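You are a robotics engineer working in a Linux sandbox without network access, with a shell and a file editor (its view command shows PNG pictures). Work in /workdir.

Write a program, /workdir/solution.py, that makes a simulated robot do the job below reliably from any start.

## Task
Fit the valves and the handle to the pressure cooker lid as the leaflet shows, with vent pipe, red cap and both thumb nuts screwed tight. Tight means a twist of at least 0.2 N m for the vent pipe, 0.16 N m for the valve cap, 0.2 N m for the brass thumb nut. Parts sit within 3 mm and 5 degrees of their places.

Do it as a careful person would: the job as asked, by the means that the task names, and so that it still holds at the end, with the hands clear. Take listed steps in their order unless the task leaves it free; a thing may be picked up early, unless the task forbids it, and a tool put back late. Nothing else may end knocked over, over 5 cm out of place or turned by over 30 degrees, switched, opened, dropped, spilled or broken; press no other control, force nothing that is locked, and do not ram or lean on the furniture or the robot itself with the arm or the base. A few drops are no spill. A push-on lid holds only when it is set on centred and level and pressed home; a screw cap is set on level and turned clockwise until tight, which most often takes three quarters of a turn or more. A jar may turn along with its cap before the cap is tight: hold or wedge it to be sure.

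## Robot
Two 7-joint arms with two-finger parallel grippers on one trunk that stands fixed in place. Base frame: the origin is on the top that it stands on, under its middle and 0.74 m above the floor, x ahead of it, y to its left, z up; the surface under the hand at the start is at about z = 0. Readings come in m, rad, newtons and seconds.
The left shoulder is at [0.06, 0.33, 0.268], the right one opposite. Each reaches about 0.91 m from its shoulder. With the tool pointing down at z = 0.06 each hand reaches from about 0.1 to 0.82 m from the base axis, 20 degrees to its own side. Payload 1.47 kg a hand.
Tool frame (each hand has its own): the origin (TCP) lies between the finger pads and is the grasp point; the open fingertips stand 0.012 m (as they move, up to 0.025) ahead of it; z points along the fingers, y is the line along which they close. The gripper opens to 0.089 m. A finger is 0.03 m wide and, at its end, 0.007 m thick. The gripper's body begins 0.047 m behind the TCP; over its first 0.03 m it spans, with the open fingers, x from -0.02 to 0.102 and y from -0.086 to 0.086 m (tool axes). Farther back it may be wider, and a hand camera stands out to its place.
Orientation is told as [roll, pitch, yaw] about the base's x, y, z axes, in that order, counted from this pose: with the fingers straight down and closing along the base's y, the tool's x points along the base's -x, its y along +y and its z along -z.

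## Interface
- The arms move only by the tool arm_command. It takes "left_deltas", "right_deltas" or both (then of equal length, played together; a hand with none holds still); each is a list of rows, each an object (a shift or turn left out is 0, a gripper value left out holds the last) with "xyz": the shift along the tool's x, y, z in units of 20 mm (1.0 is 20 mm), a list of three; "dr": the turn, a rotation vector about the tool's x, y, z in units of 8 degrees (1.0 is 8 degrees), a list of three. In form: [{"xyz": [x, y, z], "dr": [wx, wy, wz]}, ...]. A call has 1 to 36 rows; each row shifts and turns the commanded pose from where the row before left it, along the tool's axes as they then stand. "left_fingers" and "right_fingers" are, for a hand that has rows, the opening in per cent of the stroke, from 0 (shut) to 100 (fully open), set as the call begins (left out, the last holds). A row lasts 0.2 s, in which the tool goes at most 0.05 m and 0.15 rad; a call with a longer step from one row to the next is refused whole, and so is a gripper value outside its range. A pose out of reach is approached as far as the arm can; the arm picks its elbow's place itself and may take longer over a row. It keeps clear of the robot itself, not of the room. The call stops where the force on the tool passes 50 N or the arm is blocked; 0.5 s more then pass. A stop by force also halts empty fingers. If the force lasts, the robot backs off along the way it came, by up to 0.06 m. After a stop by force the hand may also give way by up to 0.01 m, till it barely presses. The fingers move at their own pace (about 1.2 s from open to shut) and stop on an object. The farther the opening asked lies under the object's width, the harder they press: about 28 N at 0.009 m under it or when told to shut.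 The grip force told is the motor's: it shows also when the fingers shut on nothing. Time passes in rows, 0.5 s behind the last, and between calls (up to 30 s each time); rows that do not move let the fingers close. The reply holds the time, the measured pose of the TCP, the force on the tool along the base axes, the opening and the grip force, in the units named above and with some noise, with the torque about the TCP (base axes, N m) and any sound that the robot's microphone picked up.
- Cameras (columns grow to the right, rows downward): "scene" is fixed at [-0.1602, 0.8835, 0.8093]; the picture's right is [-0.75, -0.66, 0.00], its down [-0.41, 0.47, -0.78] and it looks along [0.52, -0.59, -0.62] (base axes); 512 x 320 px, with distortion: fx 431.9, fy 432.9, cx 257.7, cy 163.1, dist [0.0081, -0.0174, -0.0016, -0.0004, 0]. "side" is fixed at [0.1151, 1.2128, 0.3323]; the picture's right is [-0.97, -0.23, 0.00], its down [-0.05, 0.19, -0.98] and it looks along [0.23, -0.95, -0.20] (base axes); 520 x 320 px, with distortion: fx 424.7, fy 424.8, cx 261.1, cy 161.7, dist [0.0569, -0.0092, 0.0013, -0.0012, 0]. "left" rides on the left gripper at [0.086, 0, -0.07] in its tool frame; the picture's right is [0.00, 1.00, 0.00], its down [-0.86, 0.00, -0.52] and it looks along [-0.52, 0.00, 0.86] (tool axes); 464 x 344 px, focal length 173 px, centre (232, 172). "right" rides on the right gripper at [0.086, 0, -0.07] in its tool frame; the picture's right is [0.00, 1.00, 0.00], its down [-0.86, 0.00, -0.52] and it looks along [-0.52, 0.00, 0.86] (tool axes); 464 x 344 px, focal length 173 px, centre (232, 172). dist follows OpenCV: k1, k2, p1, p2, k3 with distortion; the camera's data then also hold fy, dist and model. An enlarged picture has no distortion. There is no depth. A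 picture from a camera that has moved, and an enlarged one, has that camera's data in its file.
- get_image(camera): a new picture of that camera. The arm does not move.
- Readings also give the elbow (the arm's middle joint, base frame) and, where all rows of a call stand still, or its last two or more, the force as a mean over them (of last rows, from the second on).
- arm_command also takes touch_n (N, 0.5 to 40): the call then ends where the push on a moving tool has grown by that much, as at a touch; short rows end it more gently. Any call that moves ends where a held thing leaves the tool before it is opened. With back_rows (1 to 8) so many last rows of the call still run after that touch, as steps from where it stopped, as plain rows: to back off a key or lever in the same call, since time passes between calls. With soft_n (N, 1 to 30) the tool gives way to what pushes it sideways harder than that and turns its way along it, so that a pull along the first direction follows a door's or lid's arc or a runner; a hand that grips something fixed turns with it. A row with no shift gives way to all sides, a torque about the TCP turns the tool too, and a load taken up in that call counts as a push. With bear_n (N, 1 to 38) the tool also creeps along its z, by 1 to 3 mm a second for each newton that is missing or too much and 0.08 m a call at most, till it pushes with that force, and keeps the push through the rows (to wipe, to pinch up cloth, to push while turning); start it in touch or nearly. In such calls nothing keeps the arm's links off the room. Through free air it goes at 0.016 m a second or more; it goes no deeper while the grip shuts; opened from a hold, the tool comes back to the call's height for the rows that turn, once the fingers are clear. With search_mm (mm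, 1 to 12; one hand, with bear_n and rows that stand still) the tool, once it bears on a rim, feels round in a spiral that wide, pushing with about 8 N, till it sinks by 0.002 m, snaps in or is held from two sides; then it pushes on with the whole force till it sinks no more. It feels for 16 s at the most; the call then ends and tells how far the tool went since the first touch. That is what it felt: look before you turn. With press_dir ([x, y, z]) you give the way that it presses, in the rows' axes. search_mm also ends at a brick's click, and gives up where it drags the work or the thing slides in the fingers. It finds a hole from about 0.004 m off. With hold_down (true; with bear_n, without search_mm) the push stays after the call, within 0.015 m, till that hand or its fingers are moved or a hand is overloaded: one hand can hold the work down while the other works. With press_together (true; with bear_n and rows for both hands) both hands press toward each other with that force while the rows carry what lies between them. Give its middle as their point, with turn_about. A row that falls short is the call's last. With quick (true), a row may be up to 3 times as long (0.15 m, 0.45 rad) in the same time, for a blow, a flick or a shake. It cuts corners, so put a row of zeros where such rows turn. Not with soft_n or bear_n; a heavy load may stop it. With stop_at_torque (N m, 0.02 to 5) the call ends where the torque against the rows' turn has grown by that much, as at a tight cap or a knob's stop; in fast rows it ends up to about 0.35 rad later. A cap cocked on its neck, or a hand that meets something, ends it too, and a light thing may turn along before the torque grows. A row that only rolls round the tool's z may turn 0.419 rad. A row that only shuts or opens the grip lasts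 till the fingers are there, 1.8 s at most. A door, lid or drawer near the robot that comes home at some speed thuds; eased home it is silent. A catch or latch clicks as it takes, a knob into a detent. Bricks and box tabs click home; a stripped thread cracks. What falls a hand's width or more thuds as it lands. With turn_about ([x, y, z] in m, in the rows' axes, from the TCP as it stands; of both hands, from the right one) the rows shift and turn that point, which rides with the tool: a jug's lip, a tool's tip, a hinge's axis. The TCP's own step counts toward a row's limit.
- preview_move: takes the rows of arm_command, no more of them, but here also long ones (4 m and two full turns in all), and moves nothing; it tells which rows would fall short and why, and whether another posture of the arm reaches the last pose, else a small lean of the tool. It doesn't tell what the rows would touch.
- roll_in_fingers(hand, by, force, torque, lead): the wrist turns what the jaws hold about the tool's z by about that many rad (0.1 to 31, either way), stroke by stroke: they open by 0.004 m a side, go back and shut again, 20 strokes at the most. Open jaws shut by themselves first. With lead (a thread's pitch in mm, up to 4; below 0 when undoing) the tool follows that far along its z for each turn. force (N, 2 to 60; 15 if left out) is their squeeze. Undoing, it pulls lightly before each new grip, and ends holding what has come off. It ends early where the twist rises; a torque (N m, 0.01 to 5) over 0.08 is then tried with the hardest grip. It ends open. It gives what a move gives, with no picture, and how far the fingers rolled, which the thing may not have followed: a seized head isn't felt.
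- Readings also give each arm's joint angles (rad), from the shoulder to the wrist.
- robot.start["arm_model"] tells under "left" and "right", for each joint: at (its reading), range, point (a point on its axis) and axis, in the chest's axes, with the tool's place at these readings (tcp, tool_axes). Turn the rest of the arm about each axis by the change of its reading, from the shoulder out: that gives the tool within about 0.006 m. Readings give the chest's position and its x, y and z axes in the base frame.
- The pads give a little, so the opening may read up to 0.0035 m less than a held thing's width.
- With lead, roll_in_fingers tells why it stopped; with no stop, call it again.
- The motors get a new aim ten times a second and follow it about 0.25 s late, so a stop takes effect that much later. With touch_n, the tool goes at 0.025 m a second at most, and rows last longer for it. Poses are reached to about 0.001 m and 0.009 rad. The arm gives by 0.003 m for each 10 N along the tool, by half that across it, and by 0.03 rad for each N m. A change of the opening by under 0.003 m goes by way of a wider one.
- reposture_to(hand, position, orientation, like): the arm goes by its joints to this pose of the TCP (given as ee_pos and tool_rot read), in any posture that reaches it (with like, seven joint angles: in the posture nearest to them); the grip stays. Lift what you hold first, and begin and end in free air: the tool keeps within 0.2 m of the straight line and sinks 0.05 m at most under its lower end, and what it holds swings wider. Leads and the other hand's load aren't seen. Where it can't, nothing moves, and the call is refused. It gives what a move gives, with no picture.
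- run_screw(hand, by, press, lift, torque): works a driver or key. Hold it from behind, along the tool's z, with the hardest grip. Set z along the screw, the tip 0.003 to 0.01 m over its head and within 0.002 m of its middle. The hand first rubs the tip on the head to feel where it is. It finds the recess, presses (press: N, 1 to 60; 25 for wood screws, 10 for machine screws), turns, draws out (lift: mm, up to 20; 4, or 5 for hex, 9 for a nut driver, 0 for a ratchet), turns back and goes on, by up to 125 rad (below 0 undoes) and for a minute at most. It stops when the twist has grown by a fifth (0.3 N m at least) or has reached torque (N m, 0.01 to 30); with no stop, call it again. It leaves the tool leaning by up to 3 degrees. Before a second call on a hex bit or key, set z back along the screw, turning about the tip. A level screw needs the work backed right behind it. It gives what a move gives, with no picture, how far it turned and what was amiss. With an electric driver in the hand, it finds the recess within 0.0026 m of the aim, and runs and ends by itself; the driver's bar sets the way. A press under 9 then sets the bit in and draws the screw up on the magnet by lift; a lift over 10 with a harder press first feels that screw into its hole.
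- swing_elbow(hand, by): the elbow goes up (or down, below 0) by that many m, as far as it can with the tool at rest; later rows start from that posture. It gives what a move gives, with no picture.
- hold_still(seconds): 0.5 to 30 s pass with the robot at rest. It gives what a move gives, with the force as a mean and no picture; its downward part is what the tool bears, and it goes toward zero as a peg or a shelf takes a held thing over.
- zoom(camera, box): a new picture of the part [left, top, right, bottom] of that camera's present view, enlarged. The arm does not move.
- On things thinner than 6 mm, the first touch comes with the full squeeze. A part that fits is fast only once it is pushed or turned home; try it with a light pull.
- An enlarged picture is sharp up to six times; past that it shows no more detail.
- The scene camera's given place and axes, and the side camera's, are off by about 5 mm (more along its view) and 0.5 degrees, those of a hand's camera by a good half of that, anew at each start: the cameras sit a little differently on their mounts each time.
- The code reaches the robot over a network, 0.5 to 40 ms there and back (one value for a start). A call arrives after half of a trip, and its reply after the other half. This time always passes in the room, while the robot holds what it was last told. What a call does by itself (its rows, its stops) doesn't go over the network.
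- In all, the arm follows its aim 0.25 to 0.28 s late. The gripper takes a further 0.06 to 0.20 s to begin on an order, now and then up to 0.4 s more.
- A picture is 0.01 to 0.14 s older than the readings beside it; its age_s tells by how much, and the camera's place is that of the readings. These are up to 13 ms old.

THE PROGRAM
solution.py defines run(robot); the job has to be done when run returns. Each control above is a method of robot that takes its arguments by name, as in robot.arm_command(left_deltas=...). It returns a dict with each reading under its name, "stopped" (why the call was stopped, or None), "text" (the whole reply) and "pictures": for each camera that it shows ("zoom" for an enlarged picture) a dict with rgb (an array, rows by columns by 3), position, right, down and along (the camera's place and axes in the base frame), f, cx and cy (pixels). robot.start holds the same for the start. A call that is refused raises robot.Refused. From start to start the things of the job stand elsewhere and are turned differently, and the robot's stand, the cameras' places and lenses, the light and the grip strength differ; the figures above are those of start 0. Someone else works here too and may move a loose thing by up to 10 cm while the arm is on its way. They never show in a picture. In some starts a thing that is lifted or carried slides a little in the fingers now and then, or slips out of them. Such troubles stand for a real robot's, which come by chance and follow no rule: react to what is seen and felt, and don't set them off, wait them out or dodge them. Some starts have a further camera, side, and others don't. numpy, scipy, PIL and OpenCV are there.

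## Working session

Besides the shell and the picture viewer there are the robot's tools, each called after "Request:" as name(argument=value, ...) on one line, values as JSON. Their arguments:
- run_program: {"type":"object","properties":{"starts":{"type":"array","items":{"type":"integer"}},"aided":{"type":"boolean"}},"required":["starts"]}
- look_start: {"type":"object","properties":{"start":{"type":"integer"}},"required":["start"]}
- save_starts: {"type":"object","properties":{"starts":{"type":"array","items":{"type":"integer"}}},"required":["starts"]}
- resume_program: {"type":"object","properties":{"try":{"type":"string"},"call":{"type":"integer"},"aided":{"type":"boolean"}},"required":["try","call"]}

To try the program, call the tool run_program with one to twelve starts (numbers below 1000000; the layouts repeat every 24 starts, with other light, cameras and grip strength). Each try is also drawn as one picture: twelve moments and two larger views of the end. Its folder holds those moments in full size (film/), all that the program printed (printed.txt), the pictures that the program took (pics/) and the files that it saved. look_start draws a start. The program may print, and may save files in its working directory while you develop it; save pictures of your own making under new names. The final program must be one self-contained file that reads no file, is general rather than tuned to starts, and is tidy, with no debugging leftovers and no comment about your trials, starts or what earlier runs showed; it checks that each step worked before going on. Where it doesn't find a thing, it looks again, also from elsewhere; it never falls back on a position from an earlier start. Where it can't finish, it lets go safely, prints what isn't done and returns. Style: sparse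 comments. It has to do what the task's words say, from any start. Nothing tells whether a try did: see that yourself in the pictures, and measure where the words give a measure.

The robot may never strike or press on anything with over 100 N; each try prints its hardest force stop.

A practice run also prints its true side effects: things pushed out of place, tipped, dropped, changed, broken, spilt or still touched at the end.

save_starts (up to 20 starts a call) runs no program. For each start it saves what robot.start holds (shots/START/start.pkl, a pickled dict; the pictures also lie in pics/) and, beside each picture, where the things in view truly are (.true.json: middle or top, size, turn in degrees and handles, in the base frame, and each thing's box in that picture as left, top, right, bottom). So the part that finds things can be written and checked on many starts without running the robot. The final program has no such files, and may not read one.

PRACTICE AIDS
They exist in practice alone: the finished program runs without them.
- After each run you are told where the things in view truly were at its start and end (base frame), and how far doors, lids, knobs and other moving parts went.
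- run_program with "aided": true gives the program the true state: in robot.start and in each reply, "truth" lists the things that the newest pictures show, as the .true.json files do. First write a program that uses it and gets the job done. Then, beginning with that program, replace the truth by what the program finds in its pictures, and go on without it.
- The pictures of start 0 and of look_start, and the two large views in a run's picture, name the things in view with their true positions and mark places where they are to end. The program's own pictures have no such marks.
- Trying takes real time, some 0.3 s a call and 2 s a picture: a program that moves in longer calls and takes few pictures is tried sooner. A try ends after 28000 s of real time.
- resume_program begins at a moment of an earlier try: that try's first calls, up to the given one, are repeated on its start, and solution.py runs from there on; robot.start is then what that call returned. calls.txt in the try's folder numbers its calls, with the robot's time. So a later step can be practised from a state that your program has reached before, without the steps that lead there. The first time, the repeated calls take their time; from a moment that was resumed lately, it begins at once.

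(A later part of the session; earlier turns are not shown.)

```bash
cd /workdir && cat src/l_job.py; cat hooks.py; cat lg.sh
```

```text
# ---------------------------------------------------------------- the job

class Job:
    def __init__(self, robot):
        self.room, readings = Room(), dict(robot.start)
        self.arms = [Arm(robot, side, self.room, readings) for side in ("left", "right")]
        self.arms[0].other, self.arms[1].other = self.arms[::-1]
        self.scout = Scout(self.room, self.arms)
        self.tightened = set()

    @staticmethod
    def hold_course(arm, thing, options):
        width = span(held(thing, options[0][1][1]))
        for penalty, spare in (0, 0.016), (1.5, 0.008):
            course = arm.best(options, width + spare, [thing], width - 0.006)
            if course:
                return course._replace(cost=course.cost + penalty)
        return None

    def site_course(self, arm, step, load):
        yaws = (0, np.pi) if step.kind == "handle" else YAWS
        options = placings(load, self.room.site(step, step.rise + 0.003), yaws, step.meets - step.rise + 0.027)
        return arm.best(options, span(load) + 0.008, step.marks)

    def direct(self, thing, step):
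        """The cheapest hold in which the same arm can bring a part to its place."""
        rated, options = [], stance(thing.pose) == 0 and axial_holds(thing)
        for arm in self.arms:
            course = options and arm.calibrated and self.hold_course(arm, thing, options)
            onward = course and self.site_course(arm, step, held(thing, course.poses[1]))
            if onward:
                rated.append((course.cost + onward.cost + 2 * arm.whim(), course))
        return min(rated, key=lambda r: r[0])[1] if rated else None

    def indirect(self, thing, righting):
        groups = other_holds(thing, self.room.level(thing.middle), righting)
        courses = [self.hold_course(arm, thing, options) for arm in self.arms for options in groups]
        return sorted(filter(None, courses), key=lambda course: course.cost)

    def promising(self, thing, pose, step):
        """Whether a part could be fitted, or turned further up, if it had that pose."""
        true, thing.pose = thing.pose, pose
        found = self.indirect(thing, True) if stance(pose) else self.direct(thing, step)
        thing.pose = true
        return bool(found)

    def plan(self, thing, step):
        """A way to take a part; and, unless it can go straight to its place, where to put it down first."""
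        course = self.direct(thing, step)
        if course:
            return course, None
        usual = Thing(thing.kind, Pose(UP * (GRIPS[thing.kind].tips[0] + fingertip(0.025)), TOOL_DOWN))
        fitters = [arm.chain.shoulder for arm in self.arms if arm.calibrated and self.site_course(arm, step, usual)]
        if not fitters:
            raise Failed(f"the place for the {step.name} is out of reach")
        spots = self.room.free_spots((thing.middle + self.room.site(step).p) / 2, thing.shape.reach, fitters, [thing])
        for righting in (True, False) if stance(thing.pose) else (False,):
            courses = self.indirect(thing, righting)[:4]
            for spot, course in product(spots, courses):
                load = held(thing, course.poses[1])
                rest = resting(load).shifted(spot)
                for yaws in YAWS[::2, None] if stance(rest) == 1 or thing.kind == "handle" else [YAWS]:
                    placing = course.arm.best(placings(load, rest, yaws), course.width, [thing])
                    if placing and placing.cost < 1.5:
                        if self.promising(thing, Pose(rest.p, placing.poses[1].R @ load.pose.R), step):
                            return course, (spot, yaws)
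        self.room.forget(thing)
        raise Failed(f"no way to take hold of the {thing.kind}")

    def grasp(self, course, thing):
        arm, shape, width = course.arm, thing.shape, course.width
        arm.fingers(min(width, arm.width))
        arm.travel(course)
        arm.fingers(width)
        tips = placed(course.poses[1], finger_balls(round(width, 3)))[:, 2].min()
        rise = max(0, thing.pose(shape.corners)[:, 2].max() - tips) + 0.004
        if arm.move(course.poses[1].shifted(UP * (rise + 0.006)), touch_n=5):
            raise Failed(f"the hand met something above the {thing.kind}")
        view = arm.look(thing.middle, shape.reach + 0.012)
        seen, support = locate(view, shape, thing.pose, 0.006)
        trace("take " + thing.kind, view, (shape, seen), support=support, d=(seen(shape.middle) - thing.middle) * 1000, p=seen(shape.middle) * 1000)
        if support < 0.4:
            self.room.forget(thing)
            raise Failed(f"the {thing.kind} is not where it was")
        thing.pose, goal = seen, seen @ thing.pose.inverse() @ course.poses[1]
        arm.move(goal.shifted(UP * rise))
        arm.settle(goal.shifted(UP * rise), within=0.8 * MM)
        if arm.move(goal, step=0.004, touch_n=4) and arm.pose.p[2] > goal.p[2] + 1.5 * MM:
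            raise Failed(f"the fingers met something beside the {thing.kind}")
        arm.settle(goal, within=0.7 * MM, tries=2)
        arm.fingers(0)
        load = held(thing, goal)
        if abs(arm.width - span(load)) > 0.003:
            arm.fingers(width)
            raise Failed(f"the fingers did not close on the {thing.kind}")
        load.pose.p += arm.pose.inverse()(goal.p) * [1, 0, 1]
        arm.load, arm.gripped = load, arm.width

    def take(self, course, thing):
        arm = course.arm
        self.grasp(course, thing)
        self.room.forget(thing)
        arm.load.pose, _ = measure_load(arm, look_at_load(arm), [2 * MM, 2 * MM, 0, 0, 0, 0], np.eye(3))
        if self.room.from_lid(thing.middle) < LID.radius and not arm.lift_off():
            arm.let_go()
            raise Failed(f"the {thing.kind} is fast on the lid")
        arm.lift()

    def put_down(self, arm, place=None):
        """Puts what is held on the table, at a planned spot and yaws or else wherever there is room."""
        load, room = arm.load, self.room
        places = [(spot, YAWS) for spot in room.free_spots(arm.pose.p, load.shape.reach, [arm.chain.shoulder])]
        for spot, yaws in [place] * bool(place) + places:
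            course = arm.best(placings(load, resting(load).shifted(spot), yaws), span(load) + 0.016)
            if course:
                break
        else:
            raise Failed(f"no room to put the {load.kind} down")
        arm.travel(course)
        follow_load(arm, look_at_load(arm))
        [(_, (_, goal))] = placings(load, resting(load).shifted(spot), [arm.yaw])
        arm.move(goal.shifted(0.012 * UP), touch_n=4)
        arm.move(goal.shifted(-0.005 * UP), step=0.001, touch_n=2)
        if arm.pose.p[2] > goal.p[2] + 0.03:
            room.keep_off.append(spot)
            raise Failed(f"something is in the way where the {load.kind} was to be put down")
        thing = arm.give_up_load()
        thing.pose.p[2] = -thing.shape.lowest(thing.pose.R)
        room.loose.append(thing)
        arm.let_go()

    def fetch(self, step):
        """Gets a step's part into a hand that can fit it, by way of the table if it must be turned or handed over."""
        for _ in range(5):
            thing = self.scout.find(step.kind)
            course = self.direct(thing, step)
            self.scout.examine(thing, [course.arm] if course else self.arms, yaw_of(course.poses[1]) if course else 0)
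            course, place = self.plan(thing, step)
            trace("plan", side=course.arm.side, cost=course.cost, place=place[0] if place else "direct")
            self.take(course, thing)
            if not place:
                return course.arm
            self.put_down(course.arm, place)
        raise Failed(f"the {step.kind} can't be brought into a good hold")

    def aim(self, arm, step):
        """Goes above the load's place and looks at both; returns the tool's pose with the load home."""
        load, scout, room = arm.load, self.scout, self.room
        if len(step.marks) > 1:
            scout.align_lid(*[scout.visit(arm, name) for name in step.marks])
        course = self.site_course(arm, step, load)
        if not course:
            raise Failed(f"the place for the {step.name} is out of reach")
        arm.travel(course)
        if len(step.marks) > 1:
            views = look_at_load(arm)
        else:
            views = [arm.look((arm.pose(load.middle) + room.site(step, step.meets).p) / 2, 0.038)]
            scout.align_lid(scout.sight(arm, step.marks[0], views[0]))
        if not follow_load(arm, views):
            raise Failed(f"the {step.kind} has slid in the fingers")
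        site, now = room.site(step), arm.pose @ load.pose
        R = aligning(now.axis, UP) @ now.R
        if step.kind == "handle":
            R = site.R @ about_z(np.pi * (site.R[:, 0] @ now.R[:, 0] < 0))
        return Pose(site.p, R) @ load.pose.inverse()

    def set_on(self, arm, step):
        """Brings the load onto its fitting, far enough for it to stay there."""
        load = arm.load

        def height():
            trace("height", part=(self.room.site(step, 0).inverse() @ arm.pose @ load.pose).p * 1000)
            return arm.pose(load.pose.p)[2] - LID.height

        for _ in range(4):
            goal = self.aim(arm, step)
            above = goal.shifted(UP * (step.meets - step.rise + 0.0025))
            arm.move(above)
            arm.settle(above, load.pose(HANDLE_HOLES) if step.kind == "handle" else load.pose.p)
            trace("above", part=(self.room.site(step, 0).inverse() @ arm.pose @ load.pose).p * 1000)
            arm.move(goal.shifted(-0.002 * UP), step=0.002, touch_n=3)
            if height() > step.sits + 1.5 * MM:
                arm.command([{}], bear_n=6)
            if height() > step.enters:
                arm.command([{}, {}], bear_n=10, search_mm=4)
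            views = look_at_load(arm)
            load.pose, _ = measure_load(arm, views, [0, 0.5 * MM, 3 * MM, 0, 0.02, 0], views[0].tool.R)
            if height() < step.enters:
                return self.scout.align_lid(([*step.spot, 0], arm.pose(load.pose.p)))
            arm.move(goal.shifted(UP * (step.meets - step.rise + 0.03)))
        raise Failed(f"the {step.kind} does not go onto its fitting")

    def screw(self, arm, step, height):
        """Screws the gripped part down from that height until it is tight; takes it off if it jams or doesn't take."""
        load, wrench = arm.load, Wrench(arm, step, height)
        tight = wrench.tighten()
        trace("screwed", tight=tight, start=height * 1000, end=wrench.height * 1000)
        if tight and wrench.height < step.rise + 2 * MM:
            return self.tightened.add(step.name)
        wrench.undo()
        if arm.lift_off():
            arm.load = load
        raise Failed(f"the {step.name} does not screw home")

    def look_over(self, step, arms):
        """How a part sits on its fitting, if it was last seen there. If all is well, it counts as fitted."""
        room = self.room
        last = room.last_seen.get(step.kind) if step.kind in self.scout.missing() else None
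        if last is None or np.linalg.norm((last - room.site(step).p)[:2]) > 0.06:
            return None
        seen = self.scout.inspect(step, arms)
        if seen and (is_on(step, seen) and step.name in self.tightened if step.pitch else is_home(step, seen)):
            self.scout.align_lid(([*step.spot, 0], room.site(step, 0)(seen.p)))
            room.on_lid[step.name] = SHAPES[step.kind], room.lid.inverse() @ room.site(step)
        return seen

    def fit(self, step):
        """Fits a part, from wherever an earlier attempt has left it."""
        room = self.room
        seen = self.look_over(step, [arm for arm in self.arms if arm.calibrated])
        if step.name in room.on_lid:
            return
        self.tightened.discard(step.name)
        if seen and step.pitch and is_on(step, seen):
            thing = Thing(step.kind, room.site(step, 0).shifted(room.lid.R @ seen.p))
            course = self.direct(thing, step)
            if not course:
                raise Failed(f"the {step.name} is out of reach")
            arm, height = course.arm, seen.p[2]
            self.grasp(course, thing)
        else:
            if seen:
                room.loose.append(Thing(step.kind, room.site(step, 0) @ seen))
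            arm, height = self.fetch(step), step.sits
            self.set_on(arm, step)
        if step.pitch:
            self.screw(arm, step, height)
        arm.let_go()
        self.look_over(step, [arm])
        if step.name not in room.on_lid:
            raise Failed(f"the {step.name} is not home")

    def withdraw(self):
        """Brings both hands clear of what is on the table, and empties them."""
        for arm in self.arms:
            if not arm.load and arm.readings[arm.side + "_finger_force"] > 5:
                arm.fingers(arm.width + 0.007)
            if self.room.gap_to_things(arm.tips(arm.pose, arm.width)) < 0.025:
                arm.lift()
        for arm in self.arms:
            if arm.load:
                self.put_down(arm)

    def persist(self, action, *arguments, tries=7):
        """Repeats an action until it works, from a fresh look after each setback."""
        failure = None
        for attempt in range(tries):
            for arm in self.arms:
                arm.setbacks, arm.refused = attempt, arm.refused if attempt else []
            try:
                if failure:
                    self.withdraw()
                    self.scout.find_lid()
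                return action(*arguments)
            except Failed as setback:
                failure = setback
                trace("SETBACK", why=str(setback))
        raise failure

    def prepare(self):
        for arm in self.arms:
            self.scout.calibrate(arm)
        self.scout.search(set(SHAPES), self.room.lid.p, 0.48, 7)
        for arm in self.arms:
            self.scout.calibrate(arm)

    def stand_clear(self):
        self.withdraw()
        for arm in self.arms:
            arm.make_way(np.array([[*self.room.lid.p, 0.2]]))


def run(robot):
    job = Job(robot)
    try:
        job.scout.get_bearings(robot.start["pictures"])
        job.persist(job.scout.find_lid, tries=3)
        job.persist(job.prepare)
        for step in STEPS:
            trace("=====", step=step.name)
            job.persist(job.fit, step)
    except Failed as failure:
        left = ", ".join(step.name for step in STEPS if step.name not in job.room.on_lid)
        print(f"Not done: {left} ({failure}).")
    try:
        if job.room.lid:
            job.stand_clear()
    except Failed as failure:
        print(f"The hands are not clear: {failure}.")


# ---- dev hooks
import pickle, time, traceback
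DEV = {"n": 0, "shots": 0, "t0": time.time(), "log": open("log.txt", "w"), "truth": None, "calls": open("calls.pkl", "wb")}
np.set_printoptions(suppress=True, precision=2, linewidth=170)


def log(*text):
    print(*text, file=DEV["log"], flush=True)


def note(arm, control, arguments, reply):
    DEV["n"] += 1
    r, s = arm.readings, arm.side
    pickle.dump((DEV["n"], s, control, {k: v for k, v in arguments.items()}, {k: v for k, v in r.items() if k not in ("pictures", "truth", "text", "arm_model")}), DEV["calls"])
    DEV["calls"].flush()
    if reply.get("truth"):
        DEV["truth"] = reply["truth"]
        now = {t["name"][-8:] + str(sum(u["name"] == t["name"] for u in reply["truth"][:i]) or ""): (np.round(np.array(t["centre"]) * 1000).astype(int).tolist(), t["tilt"]) for i, t in enumerate(reply["truth"])}
        old = DEV.setdefault("old", {})
        changed = {k: v for k, v in now.items() if old.get(k) != v}
        old.update(now)
        if changed:
            log(f"      truth {changed}")
    if control in ("zoom", "get_image"):
        return
    extra = {k: v for k, v in arguments.items() if not k.endswith("deltas") and k not in ("hand", "position", "orientation", "like", "seconds")}
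    rest = [l for l in reply["text"].split("\n") if not l.startswith(("left_", "right_", "t:", "chest", "right joints", "left joints"))]
    if control != "hold_still" or rest:
        log(f"   [{DEV['n']}] t={r['t']:.0f} {s[0]} {control[:9]} {extra} p={arm.pose.p*1000} w={arm.width*1000:.1f} F={r[s+'_contact_force']} M={r[s+'_moment']}", *rest)


def trace(tag, view=None, *items, **values):
    values = {k: (bool(v) if isinstance(v, np.bool_) else v) for k, v in values.items()}
    text = " ".join(f"{k}={np.round(v, 2) if not isinstance(v, (str, bool, np.bool_)) else v}" for k, v in values.items())
    log(f" [{DEV['n']}] {tag} {text}" + (f" real={time.time()-DEV['t0']:.0f}" if tag == "=====" else ""))
    if view is not None:
        im = view.rgb.copy()
        im[view.blind > 0] //= 2
        for shape, pose in items:
            for u in view.outline(shape, pose)[1]:
                if np.abs(u).max() < 3000:
                    cv2.circle(im, tuple((u * 16).round().astype(int)), 10, (0, 255, 255), -1, cv2.LINE_AA, 4)
        cv2.putText(im, f"{DEV['n']} {tag}", (4, 16), 0, 0.55, (255, 255, 0), 1)
        cv2.imwrite(f"fit_{DEV['n']:04d}_{DEV['shots']:03d}.jpg", im[..., ::-1])
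        DEV["shots"] += 1


def refused(arm, control, arguments, refusal):
    q = np.array(arguments.get("like", arm.q))
    pose = arm.chain.forward(q)[0]
    log(f" [{DEV['n']}] REFUSED {arm.side} {refusal} from={arm.pose.p*1000} q={arm.q} to={pose.p*1000} q={q} w={arm.width*1000:.0f} other={arm.other.q}",
        f"gaps={(arm.transit_gaps(q, arm.other.balls())*1000).round()}")


plain_run = run


def run(robot):
    try:
        plain_run(robot)
    except Exception:
        log(traceback.format_exc())
        print(traceback.format_exc()[-400:])
    log("real", time.time() - DEV["t0"])
#!/bin/bash
# lg.sh RUN START LO HI [extra grep -v pattern]
awk -v lo=$3 -v hi=$4 '{ if (match($0,/\[[0-9]+\]/) && RSTART<6) n=substr($0,RSTART+1,RLENGTH-2)+0; if (n>=lo && n<=hi) print }' runs/$(printf %03d $1)_start$2/log.txt | grep -v -E "reposture.*\]$|cal support|identify|wide side${5:+|$5}" | sed -E 's/arm_comma //; s/ M=\[[^]]*\]//; s/stopped in row ([0-9]+) \([a-z]+ hand\): /STOP\1 /; s/the force on the tool changed by as much as was asked.*/touch/; s/([0-9]\.[0-9])[0-9]{3,}/\1/g; s/ +/ /g' | cut -c1-${W:-170}
```

```bash
cd /workdir && grep -E "SETBACK|=====|SLID|screwed" runs/021_start0/log.txt | cut -c1-170
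```

```text
 [66] ===== step=washer real=208
 [88] SLID shift=0.87 tilt=6.21
 [88] SETBACK why=the washer has slid in the fingers
 [135] ===== step=vent pipe real=375
 [155] SETBACK why=the vent pipe has slipped
 [212] screwed tight=True start=7.5 end=2.84
 [220] ===== step=plunger real=583
 [259] ===== step=cap real=660
 [281] SETBACK why=the right hand does not get where it is sent
 [285] SETBACK why=the left arm can't make way
 [336] screwed tight=True start=6.0 end=1.45
 [347] ===== step=handle real=891
 [399] ===== step=first thumb nut real=1033
 [415] SETBACK why=the nut is not where it was
 [479] screwed tight=True start=13.0 end=6.64
 [487] ===== step=second thumb nut real=1380
 [503] SETBACK why=the nut is not where it was
 [542] SETBACK why=the nut has slipped
 [576] SLID shift=1.14 tilt=1.31
 [632] screwed tight=False start=13.0 end=3.73
 [674] SETBACK why=the second thumb nut does not screw home
 [678] SLID shift=1.49 tilt=1.32
 [706] SLID shift=0.22 tilt=9.38
 [706] SETBACK why=the nut has slid in the fingers
 [744] SLID shift=0.29 tilt=0.06
 [796] screwed tight=False start=13.0 end=3.68
 [841] SETBACK why=the second thumb nut does not screw home
 [845] SLID shift=2.9 tilt=5.44
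 [879] SLID shift=1.46 tilt=0.57
 [889] SETBACK why=stopped in row 10 (left hand): the held thing left the tool; the commanded pose is now the measured one
 [915] screwed tight=False start=3.53 end=3.37
 [940] SETBACK why=the fingers have lost the second thumb nut
```

```bash
cd /workdir && W=170 ./lg.sh 21 0 545 680 | head -150
```

```text
 [547] lid rim=0.94 support=0.89 p=[382.63 196.41 0. ] yaw=94.69
 [557] examine nut merit=1.14 d=[-1.49 -0.66 -0. ] axis=[-0. 0. 1.] views=2
 [557] examine 
 [557] plan side=left cost=1.1 place=direct
 [559] t=998 l {'left_fingers': 46.4} p=[303.59 461.56 100.1 ] w=40.8 F=[-0.2, -0.5, 0.2]
 [560] t=1001 l {'touch_n': 5} p=[301.69 463.16 47.1 ] w=40.8 F=[1.1, 0.1, -0.3]
 [562] take nut support=0.45 d=[ 2.71 -0.73 -0. ] p=[305.93 460.65 7.45]
 [563] t=1003 l {} p=[306.33 459.82 41.36] w=40.8 F=[0.1, 0.4, -0.4]
 [564] t=1004 l {} p=[306.33 461.22 42.16] w=40.8 F=[-0.6, -0.5, 0.3]
 [565] t=1005 l {'touch_n': 4} p=[306.63 458.82 30.86] w=40.8 F=[0.8, -0.3, 0.2]
 [566] t=1006 l {} p=[305.93 461.62 29.56] w=40.8 F=[0.3, -0.2, 0.0]
 [567] t=1006 l {} p=[305.73 461.62 30.86] w=40.8 F=[0.3, -0.1, 0.7]
 [568] t=1008 l {'left_fingers': 0.0} p=[304.93 460.72 30.56] w=24.9 F=[0.6, -0.4, -0.2]
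 [570] load support=0.59 free=[0 1] d=[ 1.49 0.71 -0. ] tilt=[-0. 0. 0.]
 truth {'humb nut': ([303, 460, 77], 180)}
 [571] t=1010 l {} p=[304.59 460.77 100.11] w=24.9 F=[-0.1, -0.8, -0.4]
 truth {'humb nut': ([303, 461, 76], 180)}
 truth {'humb nut': ([303, 460, 76], 180)}
 truth {'humb nut': ([409, 289, 97], 180)}
 [576] mark stud 2 support=0.97 d=[0.35 0.59 0. ]
 [576] align d=[ 0.35 0.59 -0. ] turn=0.0 p=[382.98 196.99 0. ] yaw=94.69
 [576] load support=0.4 free=[0 1] d=[-0.74 -0.87 0. ] tilt=[-0. -0. -0.]
 [576] load support=0.73 free=[0 1 2 4] d=[-5.96 -0.85 5.91] tilt=[-0. -1.31 -0. ]
 [576] SLID shift=1.14 tilt=1.31
 truth {'humb nut': ([412, 282, 74], 179)}
 [577] t=1020 l {} p=[412.52 281.61 97.67] w=24.9 F=[-0.5, 0.3, -1.0]
 truth {'humb nut': ([412, 283, 76], 179)}
 [578] t=1020 l {} p=[413.32 282.71 99.47] w=24.9 F=[-0.3, 1.7, -0.1]
 truth {'humb nut': ([412, 282, 76], 179)}
 [579] t=1021 l {} p=[412.52 282.01 99.27] w=24.9 F=[-0.6, 0.5, -0.2]
 truth {'humb nut': ([411, 283, 77], 179)}
 [580] t=1022 l {} p=[411.82 282.91 100.17] w=24.9 F=[0.5, -0.1, -0.4]
 truth {'humb nut': ([411, 283, 75], 179)}
 [581] t=1023 l {} p=[411.82 282.81 99.17] w=24.9 F=[0.4, 0.3, -0.6]
 [581] above part=[ 0.18 0.54 26.12]
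 truth {'humb nut': ([412, 283, 68], 179)}
 [582] t=1025 l {'touch_n': 3} p=[412.52 282.31 91.27] w=24.9 F=[-0.1, -0.3, 0.3] STOP6 touch
 [582] height part=[-0.37 -0.11 18.22]
 [583] t=1025 l {'bear_n': 6} p=[412.82 282.21 91.27] w=24.9 F=[-2.6, -0.6, 5.6]
 [583] height part=[-0.5 -0.4 18.22]
 truth {'humb nut': ([411, 284, 52], 180)}
 [584] t=1042 l {'bear_n': 10, 'search_mm': 4} p=[411.62 283.41 74.77] w=24.9 F=[-0.2, 0.1, 1.1] the left tool went since the first touch: [-0.0, 0.0, -0.0] STOP2 it sank
 [586] load support=0.67 free=[1 2 4] d=[ 0. -0.17 -0.55] tilt=[ 0. -1.29 0. ]
 [586] height part=[0.56 0.12 2.04]
 [586] align d=[-0.16 0.55 0. ] turn=0.0 p=[382.82 197.54 0. ] yaw=94.69
 truth {'ent pipe': ([332, 141, 59], 0), 'humb nut': ([411, 283, 52], 179)}
 [587] t=1044 l {'stop_at_torque': 0.12, 'left_fingers': 23.9} p=[410.06 282.66 74.68] w=24.9 F=[-2.4, 1.8, 2.1]
 truth {'oker lid': ([383, 196, 30], 0), 'humb nut': ([411, 284, 52], 180)}
 [588] t=1047 l {'stop_at_torque': 0.12, 'left_fingers': 34.0} p=[410.76 281.66 73.58] w=30.6 F=[-1.3, -0.5, 0.0]
 truth {'e washer': ([332, 142, 38], 0), 'humb nut': ([411, 283, 52], 179)}
 [589] t=1050 l {'stop_at_torque': 0.12, 'left_fingers': 23.9} p=[410.86 284.46 72.38] w=25.0 F=[-2.4, 2.1, 2.1]
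 truth {'humb nut': ([411, 284, 52], 180)}
 [590] t=1053 l {'stop_at_torque': 0.12, 'left_fingers': 34.0} p=[411.86 283.46 74.88] w=30.4 F=[0.4, 0.2, -0.1]
 truth {'oker lid': ([383, 195, 30], 0), 'humb nut': ([411, 283, 52], 178)}
 [591] t=1056 l {'stop_at_torque': 0.12, 'left_fingers': 23.9} p=[410.26 283.56 73.58] w=24.8 F=[-3.1, 1.5, 0.9]
 truth {'humb nut': ([411, 283, 52], 180)}
 [592] t=1059 l {'stop_at_torque': 0.12, 'left_fingers': 34.0} p=[411.86 282.86 72.58] w=30.8 F=[1.0, -0.4, -0.6]
 truth {'humb nut': ([411, 283, 52], 179)}
 [593] t=1062 l {'stop_at_torque': 0.12, 'left_fingers': 23.9} p=[410.46 282.86 71.88] w=25.6 F=[-2.5, 2.3, 1.7]
 truth {'humb nut': ([412, 284, 52], 180)}
 [594] t=1064 l {'stop_at_torque': 0.12, 'left_fingers': 34.0} p=[411.46 282.66 73.88] w=29.9 F=[-0.2, -0.1, 0.0]
 truth {'humb nut': ([411, 283, 52], 177)}
 [595] t=1067 l {'stop_at_torque': 0.12, 'left_fingers': 23.9} p=[410.56 285.26 73.58] w=24.9 F=[-0.5, 3.7, 1.9]
 truth {'humb nut': ([411, 283, 52], 180)}
 [596] t=1070 l {'stop_at_torque': 0.12, 'left_fingers': 34.0} p=[411.66 282.56 71.78] w=30.3 F=[0.4, -0.5, -0.1]
 truth {'humb nut': ([411, 283, 52], 179)}
 [597] t=1073 l {'stop_at_torque': 0.12, 'left_fingers': 23.9} p=[410.56 283.56 71.08] w=25.1 F=[-4.2, 4.2, 3.5]
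 truth {'humb nut': ([411, 283, 52], 180)}
 [598] t=1076 l {'stop_at_torque': 0.12, 'left_fingers': 34.0} p=[411.36 282.26 70.78] w=30.2 F=[0.0, -0.2, 0.6]
 truth {'humb nut': ([411, 283, 52], 179)}
 [599] t=1079 l {'stop_at_torque': 0.12, 'left_fingers': 23.9} p=[410.76 284.16 70.08] w=24.7 F=[-3.0, 2.7, 4.1]
 truth {' plunger': ([324, 241, 50], 0), 'humb nut': ([412, 283, 52], 180)}
 [600] t=1082 l {'stop_at_torque': 0.12, 'left_fingers': 34.0} p=[411.76 281.56 71.28] w=30.4 F=[0.6, 0.1, 0.6]
 truth {'humb nut': ([411, 283, 52], 179)}
 [601] t=1086 l {'stop_at_torque': 0.12, 'left_fingers': 23.9} p=[410.36 282.56 70.18] w=24.9 F=[-2.6, 1.7, 4.0]
 truth {'humb nut': ([411, 283, 52], 180)}
 [602] t=1089 l {'stop_at_torque': 0.12, 'left_fingers': 34.0} p=[411.56 283.16 69.88] w=30.5 F=[0.8, -0.8, -1.0]
 truth {'humb nut': ([411, 283, 52], 179)}
 [603] t=1092 l {'stop_at_torque': 0.12, 'left_fingers': 23.9} p=[410.86 283.86 70.08] w=24.9 F=[-3.2, 2.2, 2.2]
 truth {'humb nut': ([411, 283, 52], 180)}
 [604] t=1095 l {'stop_at_torque': 0.12, 'left_fingers': 34.0} p=[411.76 283.76 69.88] w=30.5 F=[-0.9, -1.0, 2.5] STOP8 the torque grew by the amount asked; the commanded
 truth {'humb nut': ([412, 284, 52], 179)}
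 [605] t=1098 l {'stop_at_torque': 0.12, 'left_fingers': 23.9} p=[410.66 282.86 69.88] w=24.6 F=[-5.2, -1.7, 5.2]
 truth {'humb nut': ([412, 284, 52], 180)}
 [606] t=1102 l {'stop_at_torque': 0.12, 'left_fingers': 34.0} p=[411.86 283.36 69.18] w=30.6 F=[-0.2, -1.2, 1.0]
 truth {'humb nut': ([412, 283, 52], 178)}
 [607] t=1105 l {'stop_at_torque': 0.12, 'left_fingers': 23.9} p=[411.46 283.76 69.88] w=24.9 F=[-5.2, -0.5, 3.9]
 truth {'humb nut': ([412, 283, 52], 180)}
 [608] t=1110 l {'stop_at_torque': 0.12, 'left_fingers': 34.0} p=[411.76 283.36 68.78] w=31.0 F=[-1.1, 0.7, 4.4]
 truth {'humb nut': ([411, 283, 52], 179)}
 [609] t=1112 l {'stop_at_torque': 0.12, 'left_fingers': 23.9} p=[410.46 282.36 69.98] w=26.1 F=[1.0, -0.2, 3.0] STOP4 the torque grew by the amount asked; the commanded 
 truth {'humb nut': ([411, 283, 52], 180)}
 [610] t=1113 l {'stop_at_torque': 0.12, 'left_fingers': 34.0} p=[410.26 281.76 69.48] w=30.4 F=[-0.1, -0.5, -0.2]
 truth {' plunger': ([325, 241, 50], 0), 'humb nut': ([412, 283, 52], 178)}
 [611] t=1121 l {'stop_at_torque': 0.2, 'left_fingers': 0.0} p=[410.36 282.16 70.18] w=24.9 F=[-1.3, -1.1, 3.3]
 truth {'humb nut': ([411, 283, 52], 179)}
 [612] t=1124 l {'stop_at_torque': 0.12, 'left_fingers': 23.9} p=[410.66 283.56 70.18] w=24.9 F=[-0.5, 3.7, 3.1]
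 truth {'alve cap': ([325, 241, 54], 0), 'humb nut': ([411, 283, 51], 180)}
 [613] t=1127 l {'stop_at_torque': 0.12, 'left_fingers': 34.0} p=[410.76 282.86 69.88] w=30.5 F=[-1.2, -0.4, 0.3] STOP8 the torque grew by the amount asked; the commanded
 truth {'humb nut': ([412, 283, 52], 179)}
 [614] t=1129 l {'stop_at_torque': 0.12, 'left_fingers': 23.9} p=[411.16 283.16 70.08] w=25.2 F=[-2.3, 0.0, 0.9]
 truth {'e washer': ([332, 141, 38], 0), 'humb nut': ([412, 283, 52], 180)}
 [615] t=1132 l {'stop_at_torque': 0.12, 'left_fingers': 34.0} p=[410.86 282.16 68.28] w=30.1 F=[-0.2, 1.5, 2.6]
 truth {'d handle': ([419, 198, 61], 0), 'humb nut': ([412, 283, 52], 179)}
 [616] t=1136 l {'stop_at_torque': 0.12, 'left_fingers': 23.9} p=[411.06 282.26 69.88] w=24.6 F=[-0.1, 0.6, 0.5] STOP10 the torque grew by the amount asked; the commanded
 truth {'humb nut': ([412, 283, 52], 180)}
 [617] t=1140 l {'stop_at_torque': 0.12, 'left_fingers': 34.0} p=[410.76 282.86 68.38] w=30.8 F=[1.0, 1.8, 3.9]
 truth {'humb nut': ([412, 283, 52], 179)}
 [618] t=1151 l {'stop_at_torque': 0.2, 'left_fingers': 0.0} p=[410.46 282.06 69.88] w=24.8 F=[-3.3, 0.7, 6.1]
 truth {'humb nut': ([411, 283, 52], 179)}
 [619] t=1154 l {'stop_at_torque': 0.12, 'left_fingers': 23.9} p=[410.96 282.86 69.88] w=24.8 F=[-1.7, 4.4, 2.9]
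 truth {'humb nut': ([413, 283, 52], 180), 'humb nut1': ([424, 111, 51], 0)}
 [620] t=1159 l {'stop_at_torque': 0.12, 'left_fingers': 34.0} p=[411.46 283.06 68.18] w=31.2 F=[-0.6, 3.6, 7.8]
 truth {'humb nut': ([411, 283, 52], 180)}
 [621] t=1160 l {'stop_at_torque': 0.12, 'left_fingers': 23.9} p=[410.46 280.76 69.48] w=25.1 F=[0.6, 0.7, 2.3] STOP4 the torque grew by the amount asked; the commanded p
 [622] t=1161 l {'stop_at_torque': 0.12, 'left_fingers': 34.0} p=[411.56 279.56 68.28] w=30.7 F=[-0.5, -0.8, 0.1]
 truth {'humb nut': ([412, 283, 52], 179), 'humb nut1': ([424, 112, 51], 0)}
 [623] t=1169 l {'stop_at_torque': 0.2, 'left_fingers': 0.0} p=[410.16 280.76 69.48] w=25.9 F=[-5.3, -0.3, 7.2]
 truth {'d handle': ([419, 197, 61], 0), 'alve cap': ([325, 240, 54], 0), 'humb nut': ([412, 282, 52], 179), 'humb nut1': ([424, 111, 51], 0)}
 [624] t=1172 l {'stop_at_torque': 0.12, 'left_fingers': 23.9} p=[411.26 281.36 69.68] w=24.9 F=[0.9, 1.4, 4.4]
 truth {'oker lid': ([383, 194, 30], 0), 'humb nut': ([412, 282, 52], 180)}
 [625] t=1175 l {'stop_at_torque': 0.12, 'left_fingers': 34.0} p=[410.46 280.46 69.78] w=30.4 F=[0.4, 1.3, 1.4] STOP6 the torque grew by the amount asked; the commanded p
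 truth {'humb nut': ([411, 283, 52], 180)}
 [626] t=1177 l {'stop_at_torque': 0.12, 'left_fingers': 23.9} p=[410.06 281.06 69.68] w=24.7 F=[0.4, 0.3, 1.7]
 truth {'humb nut': ([412, 283, 52], 180)}
 [627] t=1180 l {'stop_at_torque': 0.12, 'left_fingers': 34.0} p=[410.66 281.06 68.88] w=30.5 F=[0.0, -1.1, 3.6]
 truth {'oker lid': ([383, 195, 30], 0), 'humb nut': ([411, 283, 52], 180)}
 [628] t=1182 l {'stop_at_torque': 0.12, 'left_fingers': 23.9} p=[410.26 282.06 69.48] w=25.0 F=[-0.5, 0.6, 1.8] STOP5 the torque grew by the amount asked; the commanded 
 [629] t=1184 l {'stop_at_torque': 0.12, 'left_fingers': 34.0} p=[411.56 281.66 68.48] w=30.4 F=[-0.2, -0.4, 0.9]
 truth {'d handle': ([418, 197, 61], 0), 'humb nut': ([412, 282, 51], 180)}
 [630] t=1192 l {'stop_at_torque': 0.2, 'left_fingers': 0.0} p=[411.16 281.76 69.48] w=25.0 F=[-0.8, 0.2, 7.1]
 truth {'humb nut': ([412, 282, 52], 180)}
 [631] t=1194 l {'stop_at_torque': 0.12, 'left_fingers': 34.0} p=[411.76 281.16 68.38] w=30.0 F=[0.2, -5.0, 4.5]
 truth {'oker lid': ([383, 194, 30], 0)}
 [632] t=1203 l {'stop_at_torque': 0.2, 'left_fingers': 0.0} p=[411.26 281.86 69.48] w=25.8 F=[-0.8, 2.9, 7.3]
 [632] screwed tight=False start=13.0 end=3.73
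 [633] t=1206 l {'stop_at_torque': 0.12, 'left_fingers': 34.0} p=[410.36 281.86 68.68] w=30.2 F=[-0.2, -1.0, 3.7] STOP8 the torque grew by the amount asked; the commanded
 truth {'ent pipe': ([332, 140, 59], 0), 'alve cap': ([324, 240, 54], 0)}
 [634] t=1208 l {'stop_at_torque': 0.5, 'left_fingers': 0.0} p=[411.46 283.16 69.48] w=24.9 F=[0.5, 3.9, 4.5]
 truth {'oker lid': ([383, 195, 30], 0), 'ent pipe': ([332, 141, 59], 0), 'humb nut': ([411, 282, 51], 180)}
 [635] t=1212 l {'stop_at_torque': 0.12, 'left_fingers': 34.0} p=[411.06 283.16 69.18] w=30.0 F=[-1.8, -4.1, 6.6]
 truth {'humb nut': ([412, 284, 52], 180)}
 [636] t=1215 l {'stop_at_torque': 0.5, 'left_fingers': 0.0} p=[411.76 283.26 69.48] w=24.7 F=[0.0, 0.9, 7.3]
 truth {'humb nut': ([411, 283, 52], 180)}
 [637] t=1220 l {'stop_at_torque': 0.12, 'left_fingers': 34.0} p=[411.16 280.06 68.88] w=30.1 F=[-1.5, -0.6, 1.9] STOP11 the torque grew by the amount asked; the commande
 truth {'oker lid': ([383, 193, 30], 0), 'e washer': ([332, 140, 38], 0), ' plunger': ([324, 239, 50], 0), 'd handle': ([418, 196, 61], 0), 'ent pipe': ([332, 139, 59], 0
 [638] t=1223 l {'stop_at_torque': 0.5, 'left_fingers': 0.0} p=[411.76 283.56 69.68] w=25.0 F=[-1.5, 6.5, 1.2]
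 truth {' plunger': ([325, 239, 50], 0), 'humb nut': ([412, 281, 52], 180)}
 [639] t=1228 l {'stop_at_torque': 0.12, 'left_fingers': 34.0} p=[412.36 280.46 69.18] w=30.0 F=[-0.2, -0.1, 0.8] STOP10 the torque grew by the amount asked; the commande
 truth {'e washer': ([332, 139, 38], 0), 'ent pipe': ([331, 139, 59], 0), 'humb nut1': ([424, 109, 51], 0)}
```

```bash
cd /workdir && cat fits.py && ls runs/021_start0/ | head -20 && ls runs/021_start0/pics | wc -l && ls runs/021_start0/fit_0{54,55,56,57,42,43}* && sed -n 1,60p dev.py
```

```text
"""fits.py RUN START n n n-m ...: overlays of those calls -> m.png"""
import sys,glob,cv2,numpy as np
run,s=map(int,sys.argv[1:3]); want=set()
for a in sys.argv[3:]:
    r=list(map(int,a.split('-'))); want|=set(range(r[0],r[-1]+1))
F=[f for f in sorted(glob.glob(f'runs/{run:03d}_start{s}/fit_*.jpg')) if int(f.split('_')[-2]) in want]
T=[cv2.resize(cv2.imread(f),(464,344),interpolation=cv2.INTER_AREA) for f in F]; c=min(4,len(T))
while len(T)%c: T.append(T[0]*0)
cv2.imwrite('m.png',np.vstack([np.hstack(T[i:i+c]) for i in range(0,len(T),c)]))
calls.pkl
calls.txt
film
film.png
fit_0003_000.jpg
fit_0009_001.jpg
fit_0012_002.jpg
fit_0015_003.jpg
fit_0018_004.jpg
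fit_0021_005.jpg
fit_0024_006.jpg
fit_0030_007.jpg
fit_0033_008.jpg
fit_0036_009.jpg
fit_0039_010.jpg
fit_0042_011.jpg
fit_0045_012.jpg
fit_0048_013.jpg
fit_0049_014.jpg
fit_0050_015.jpg
318
runs/021_start0/fit_0422_105.jpg
runs/021_start0/fit_0423_106.jpg
runs/021_start0/fit_0429_107.jpg
runs/021_start0/fit_0429_108.jpg
runs/021_start0/fit_0433_109.jpg
runs/021_start0/fit_0541_129.jpg
runs/021_start0/fit_0541_130.jpg
runs/021_start0/fit_0547_131.jpg
runs/021_start0/fit_0550_132.jpg
runs/021_start0/fit_0551_133.jpg
runs/021_start0/fit_0557_134.jpg
runs/021_start0/fit_0557_135.jpg
runs/021_start0/fit_0562_136.jpg
runs/021_start0/fit_0570_137.jpg
runs/021_start0/fit_0576_138.jpg
runs/021_start0/fit_0576_139.jpg
runs/021_start0/fit_0576_140.jpg
import glob,pickle,json,time,sys,os
for f in sorted(glob.glob('/workdir/src/*.py')): exec(compile(open(f).read(),f,'exec'))
def note(*a,**k): pass
def trace(*a,**k): pass
np.set_printoptions(suppress=True, precision=3, linewidth=170)
def truth(s): return json.load(open(f'/workdir/shots/{s}/pics/000_scene.true.json'))['things']
def start(s): return pickle.load(open(f'/workdir/shots/{s}/start.pkl','rb'))
def dots(im,uv,c=(0,255,255),k=1,r=12):
    for u in uv:
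        if np.abs(u).max()<3000: cv2.circle(im,tuple((((u+0.5)*k-0.5)*16).round().astype(int)),r,c,-1,cv2.LINE_AA,4)
def sheet(tiles,cols,name='m.png',scale=1):
    h=max(t.shape[0] for t in tiles); w=max(t.shape[1] for t in tiles); M=np.zeros((h*((len(tiles)+cols-1)//cols),w*cols,3),np.uint8)
    for k,t in enumerate(tiles):
        if t.ndim==2: t=np.dstack([t]*3)
        M[k//cols*h:k//cols*h+t.shape[0],k%cols*w:k%cols*w+t.shape[1]]=t
    if scale!=1: M=cv2.resize(M,None,fx=scale,fy=scale,interpolation=cv2.INTER_AREA)
    cv2.imwrite('/workdir/'+name,M[...,::-1])
KINDS={'fibre washer':'washer','pressure weight':'weight','valve plunger':'plunger','lid handle':'handle','vent pipe':'vent pipe','valve cap':'cap','brass thumb nut':'nut','valve parts board':'board'}
def true_things(tr):
    out=[]
    for t in tr:
        if t['name'] in KINDS:
            k=KINDS[t['name']]; R=about_z(np.radians(t['yaw']))@about_y(np.radians(t['tilt']))
            th=Thing(k,Pose([0,0,0],R)); th.pose=Pose(np.array(t['centre'])-R@th.shape.middle,R)
            th.pose.p[2]=t['foot_top_z'][0]-th.shape.lowest(R)
            out.append(th)
    return out
def setup(s):
    st=start(s); room=Room(); rd=dict(st)
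    arms=[Arm(None,h,room,rd) for h in ('left','right')]; arms[0].other,arms[1].other=arms[1],arms[0]
    for cam in ('scene','left','right'): room.map.add(View(st['pictures'][cam]))
    room.views=[a.view_of(st['pictures'][a.side]) for a in arms]
    room.read_map()
    T={t['name']:t for t in truth(s)}
    room.lid=Pose([*T['cooker lid']['centre'][:2],0],about_z(np.radians(T['cooker lid']['yaw'])))
    room.loose=true_things(truth(s))
    return room,arms
def pic(run,n):
    d=glob.glob(f'/workdir/runs/{run:03d}_*')[0]; calls=[int(l.split()[0]) for l in open(d+'/calls.txt') if l.split()[-1] in('zoom','get_image')]
    f=sorted([x for x in glob.glob(f'{d}/pics/*.png') if '/000_' not in x],key=lambda x:int(os.path.basename(x).split('_')[0]))[calls.index(n)]
    p=json.load(open(f[:-4]+'.json')); p={k:(np.array(v) if isinstance(v,list) else v) for k,v in p.items()}
    p['rgb']=cv2.imread(f)[...,::-1].copy(); return p
def views(run,s):
    d=pickle.load(open(f'/workdir/runs/{run:03d}_start{s}/data.pkl','rb')); out=[]
    for e in d['views']:
        R=e['pose'][1]
        v=View(dict(rgb=e['rgb'],f=e['f'][0],cx=e['centre'][0]+.5,cy=e['centre'][1]+.5,right=R[:,0],down=R[:,1],along=R[:,2],position=e['pose'][0]))
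        v.blind,v.wood,v.grey,v.tag,v.spot=e['blind'],e['wood'],e['grey'],e['tag'],e.get('spot'); out.append(v)
    return out,Pose(*d['lid'])

class Fake:
    class Refused(Exception): pass
    def __init__(s,arms): s.arms={a.side:a for a in arms}; s.n=0; s.len=0
    def reposture_to(s,hand,position,orientation,like):
        s.n+=1; s.len+=np.abs(np.array(like)-s.arms[hand].q).max()
        return {hand+'_joint angles':like,hand+'_ee_pos':np.array(position),hand+'_tool_rot':orientation,'stopped':None}
def fake(s):
    room,arms=setup(s); f=Fake(arms)
    for a in arms: a.robot=f; a.bias=np.zeros(3)
    return room,arms,f
```

```bash
cd /workdir && python3 fits.py 21 0 422 423 429 433 550 551 557 562 570 576 && python3 -c "
import json
for t in json.load(open('shots/0/pics/000_scene.true.json'))['things']: print({k:v for k,v in t.items() if k!='box'})
" | cut -c1-330
```

```text
{'name': 'cooker lid', 'centre': [0.383, 0.199, 0.03], 'size': [0.304, 0.304, 0.06], 'yaw': 93.0, 'tilt': 0, 'foot_top_z': [0.0, 0.06]}
{'name': 'fibre washer', 'centre': [0.226, -0.053, 0.018], 'size': [0.026, 0.026, 0.004], 'yaw': -96.0, 'tilt': 0, 'foot_top_z': [0.016, 0.02]}
{'name': 'pressure weight', 'centre': [0.482, -0.144, 0.019], 'size': [0.032, 0.032, 0.037], 'yaw': 157.0, 'tilt': 0, 'foot_top_z': [0.0, 0.037]}
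{'name': 'valve plunger', 'centre': [0.462, -0.021, 0.011], 'size': [0.013, 0.013, 0.022], 'yaw': -110.0, 'tilt': 0, 'foot_top_z': [0.0, 0.023]}
{'name': 'lid handle', 'centre': [0.478, 0.586, 0.025], 'size': [0.208, 0.03, 0.05], 'yaw': -55.0, 'tilt': 0, 'foot_top_z': [0.0, 0.05]}
{'name': 'vent pipe', 'centre': [0.424, -0.112, 0.02], 'size': [0.027, 0.027, 0.039], 'yaw': 164.0, 'tilt': 0, 'foot_top_z': [0.0, 0.039]}
{'name': 'valve cap', 'centre': [0.186, 0.291, 0.016], 'size': [0.028, 0.028, 0.031], 'yaw': 116.0, 'tilt': 0, 'foot_top_z': [0.0, 0.031]}
{'name': 'brass thumb nut', 'centre': [0.247, 0.399, 0.008], 'size': [0.026, 0.025, 0.015], 'yaw': -4.0, 'tilt': 0, 'foot_top_z': [0.0, 0.015]}
{'name': 'brass thumb nut', 'centre': [0.352, 0.535, 0.008], 'size': [0.026, 0.025, 0.015], 'yaw': 14.0, 'tilt': 0, 'foot_top_z': [0.0, 0.015]}
{'name': 'leaflet', 'centre': [0.673, 0.184, 0.133], 'size': [0.42, 0.193, 0.265], 'yaw': -93.0, 'tilt': 0, 'foot_top_z': [0.0, 0.265]}
{'name': 'valve parts board', 'centre': [0.193, -0.095, 0.01], 'size': [0.15, 0.11, 0.02], 'yaw': -96.0, 'tilt': 0, 'foot_top_z': [0.0, 0.02]}
```

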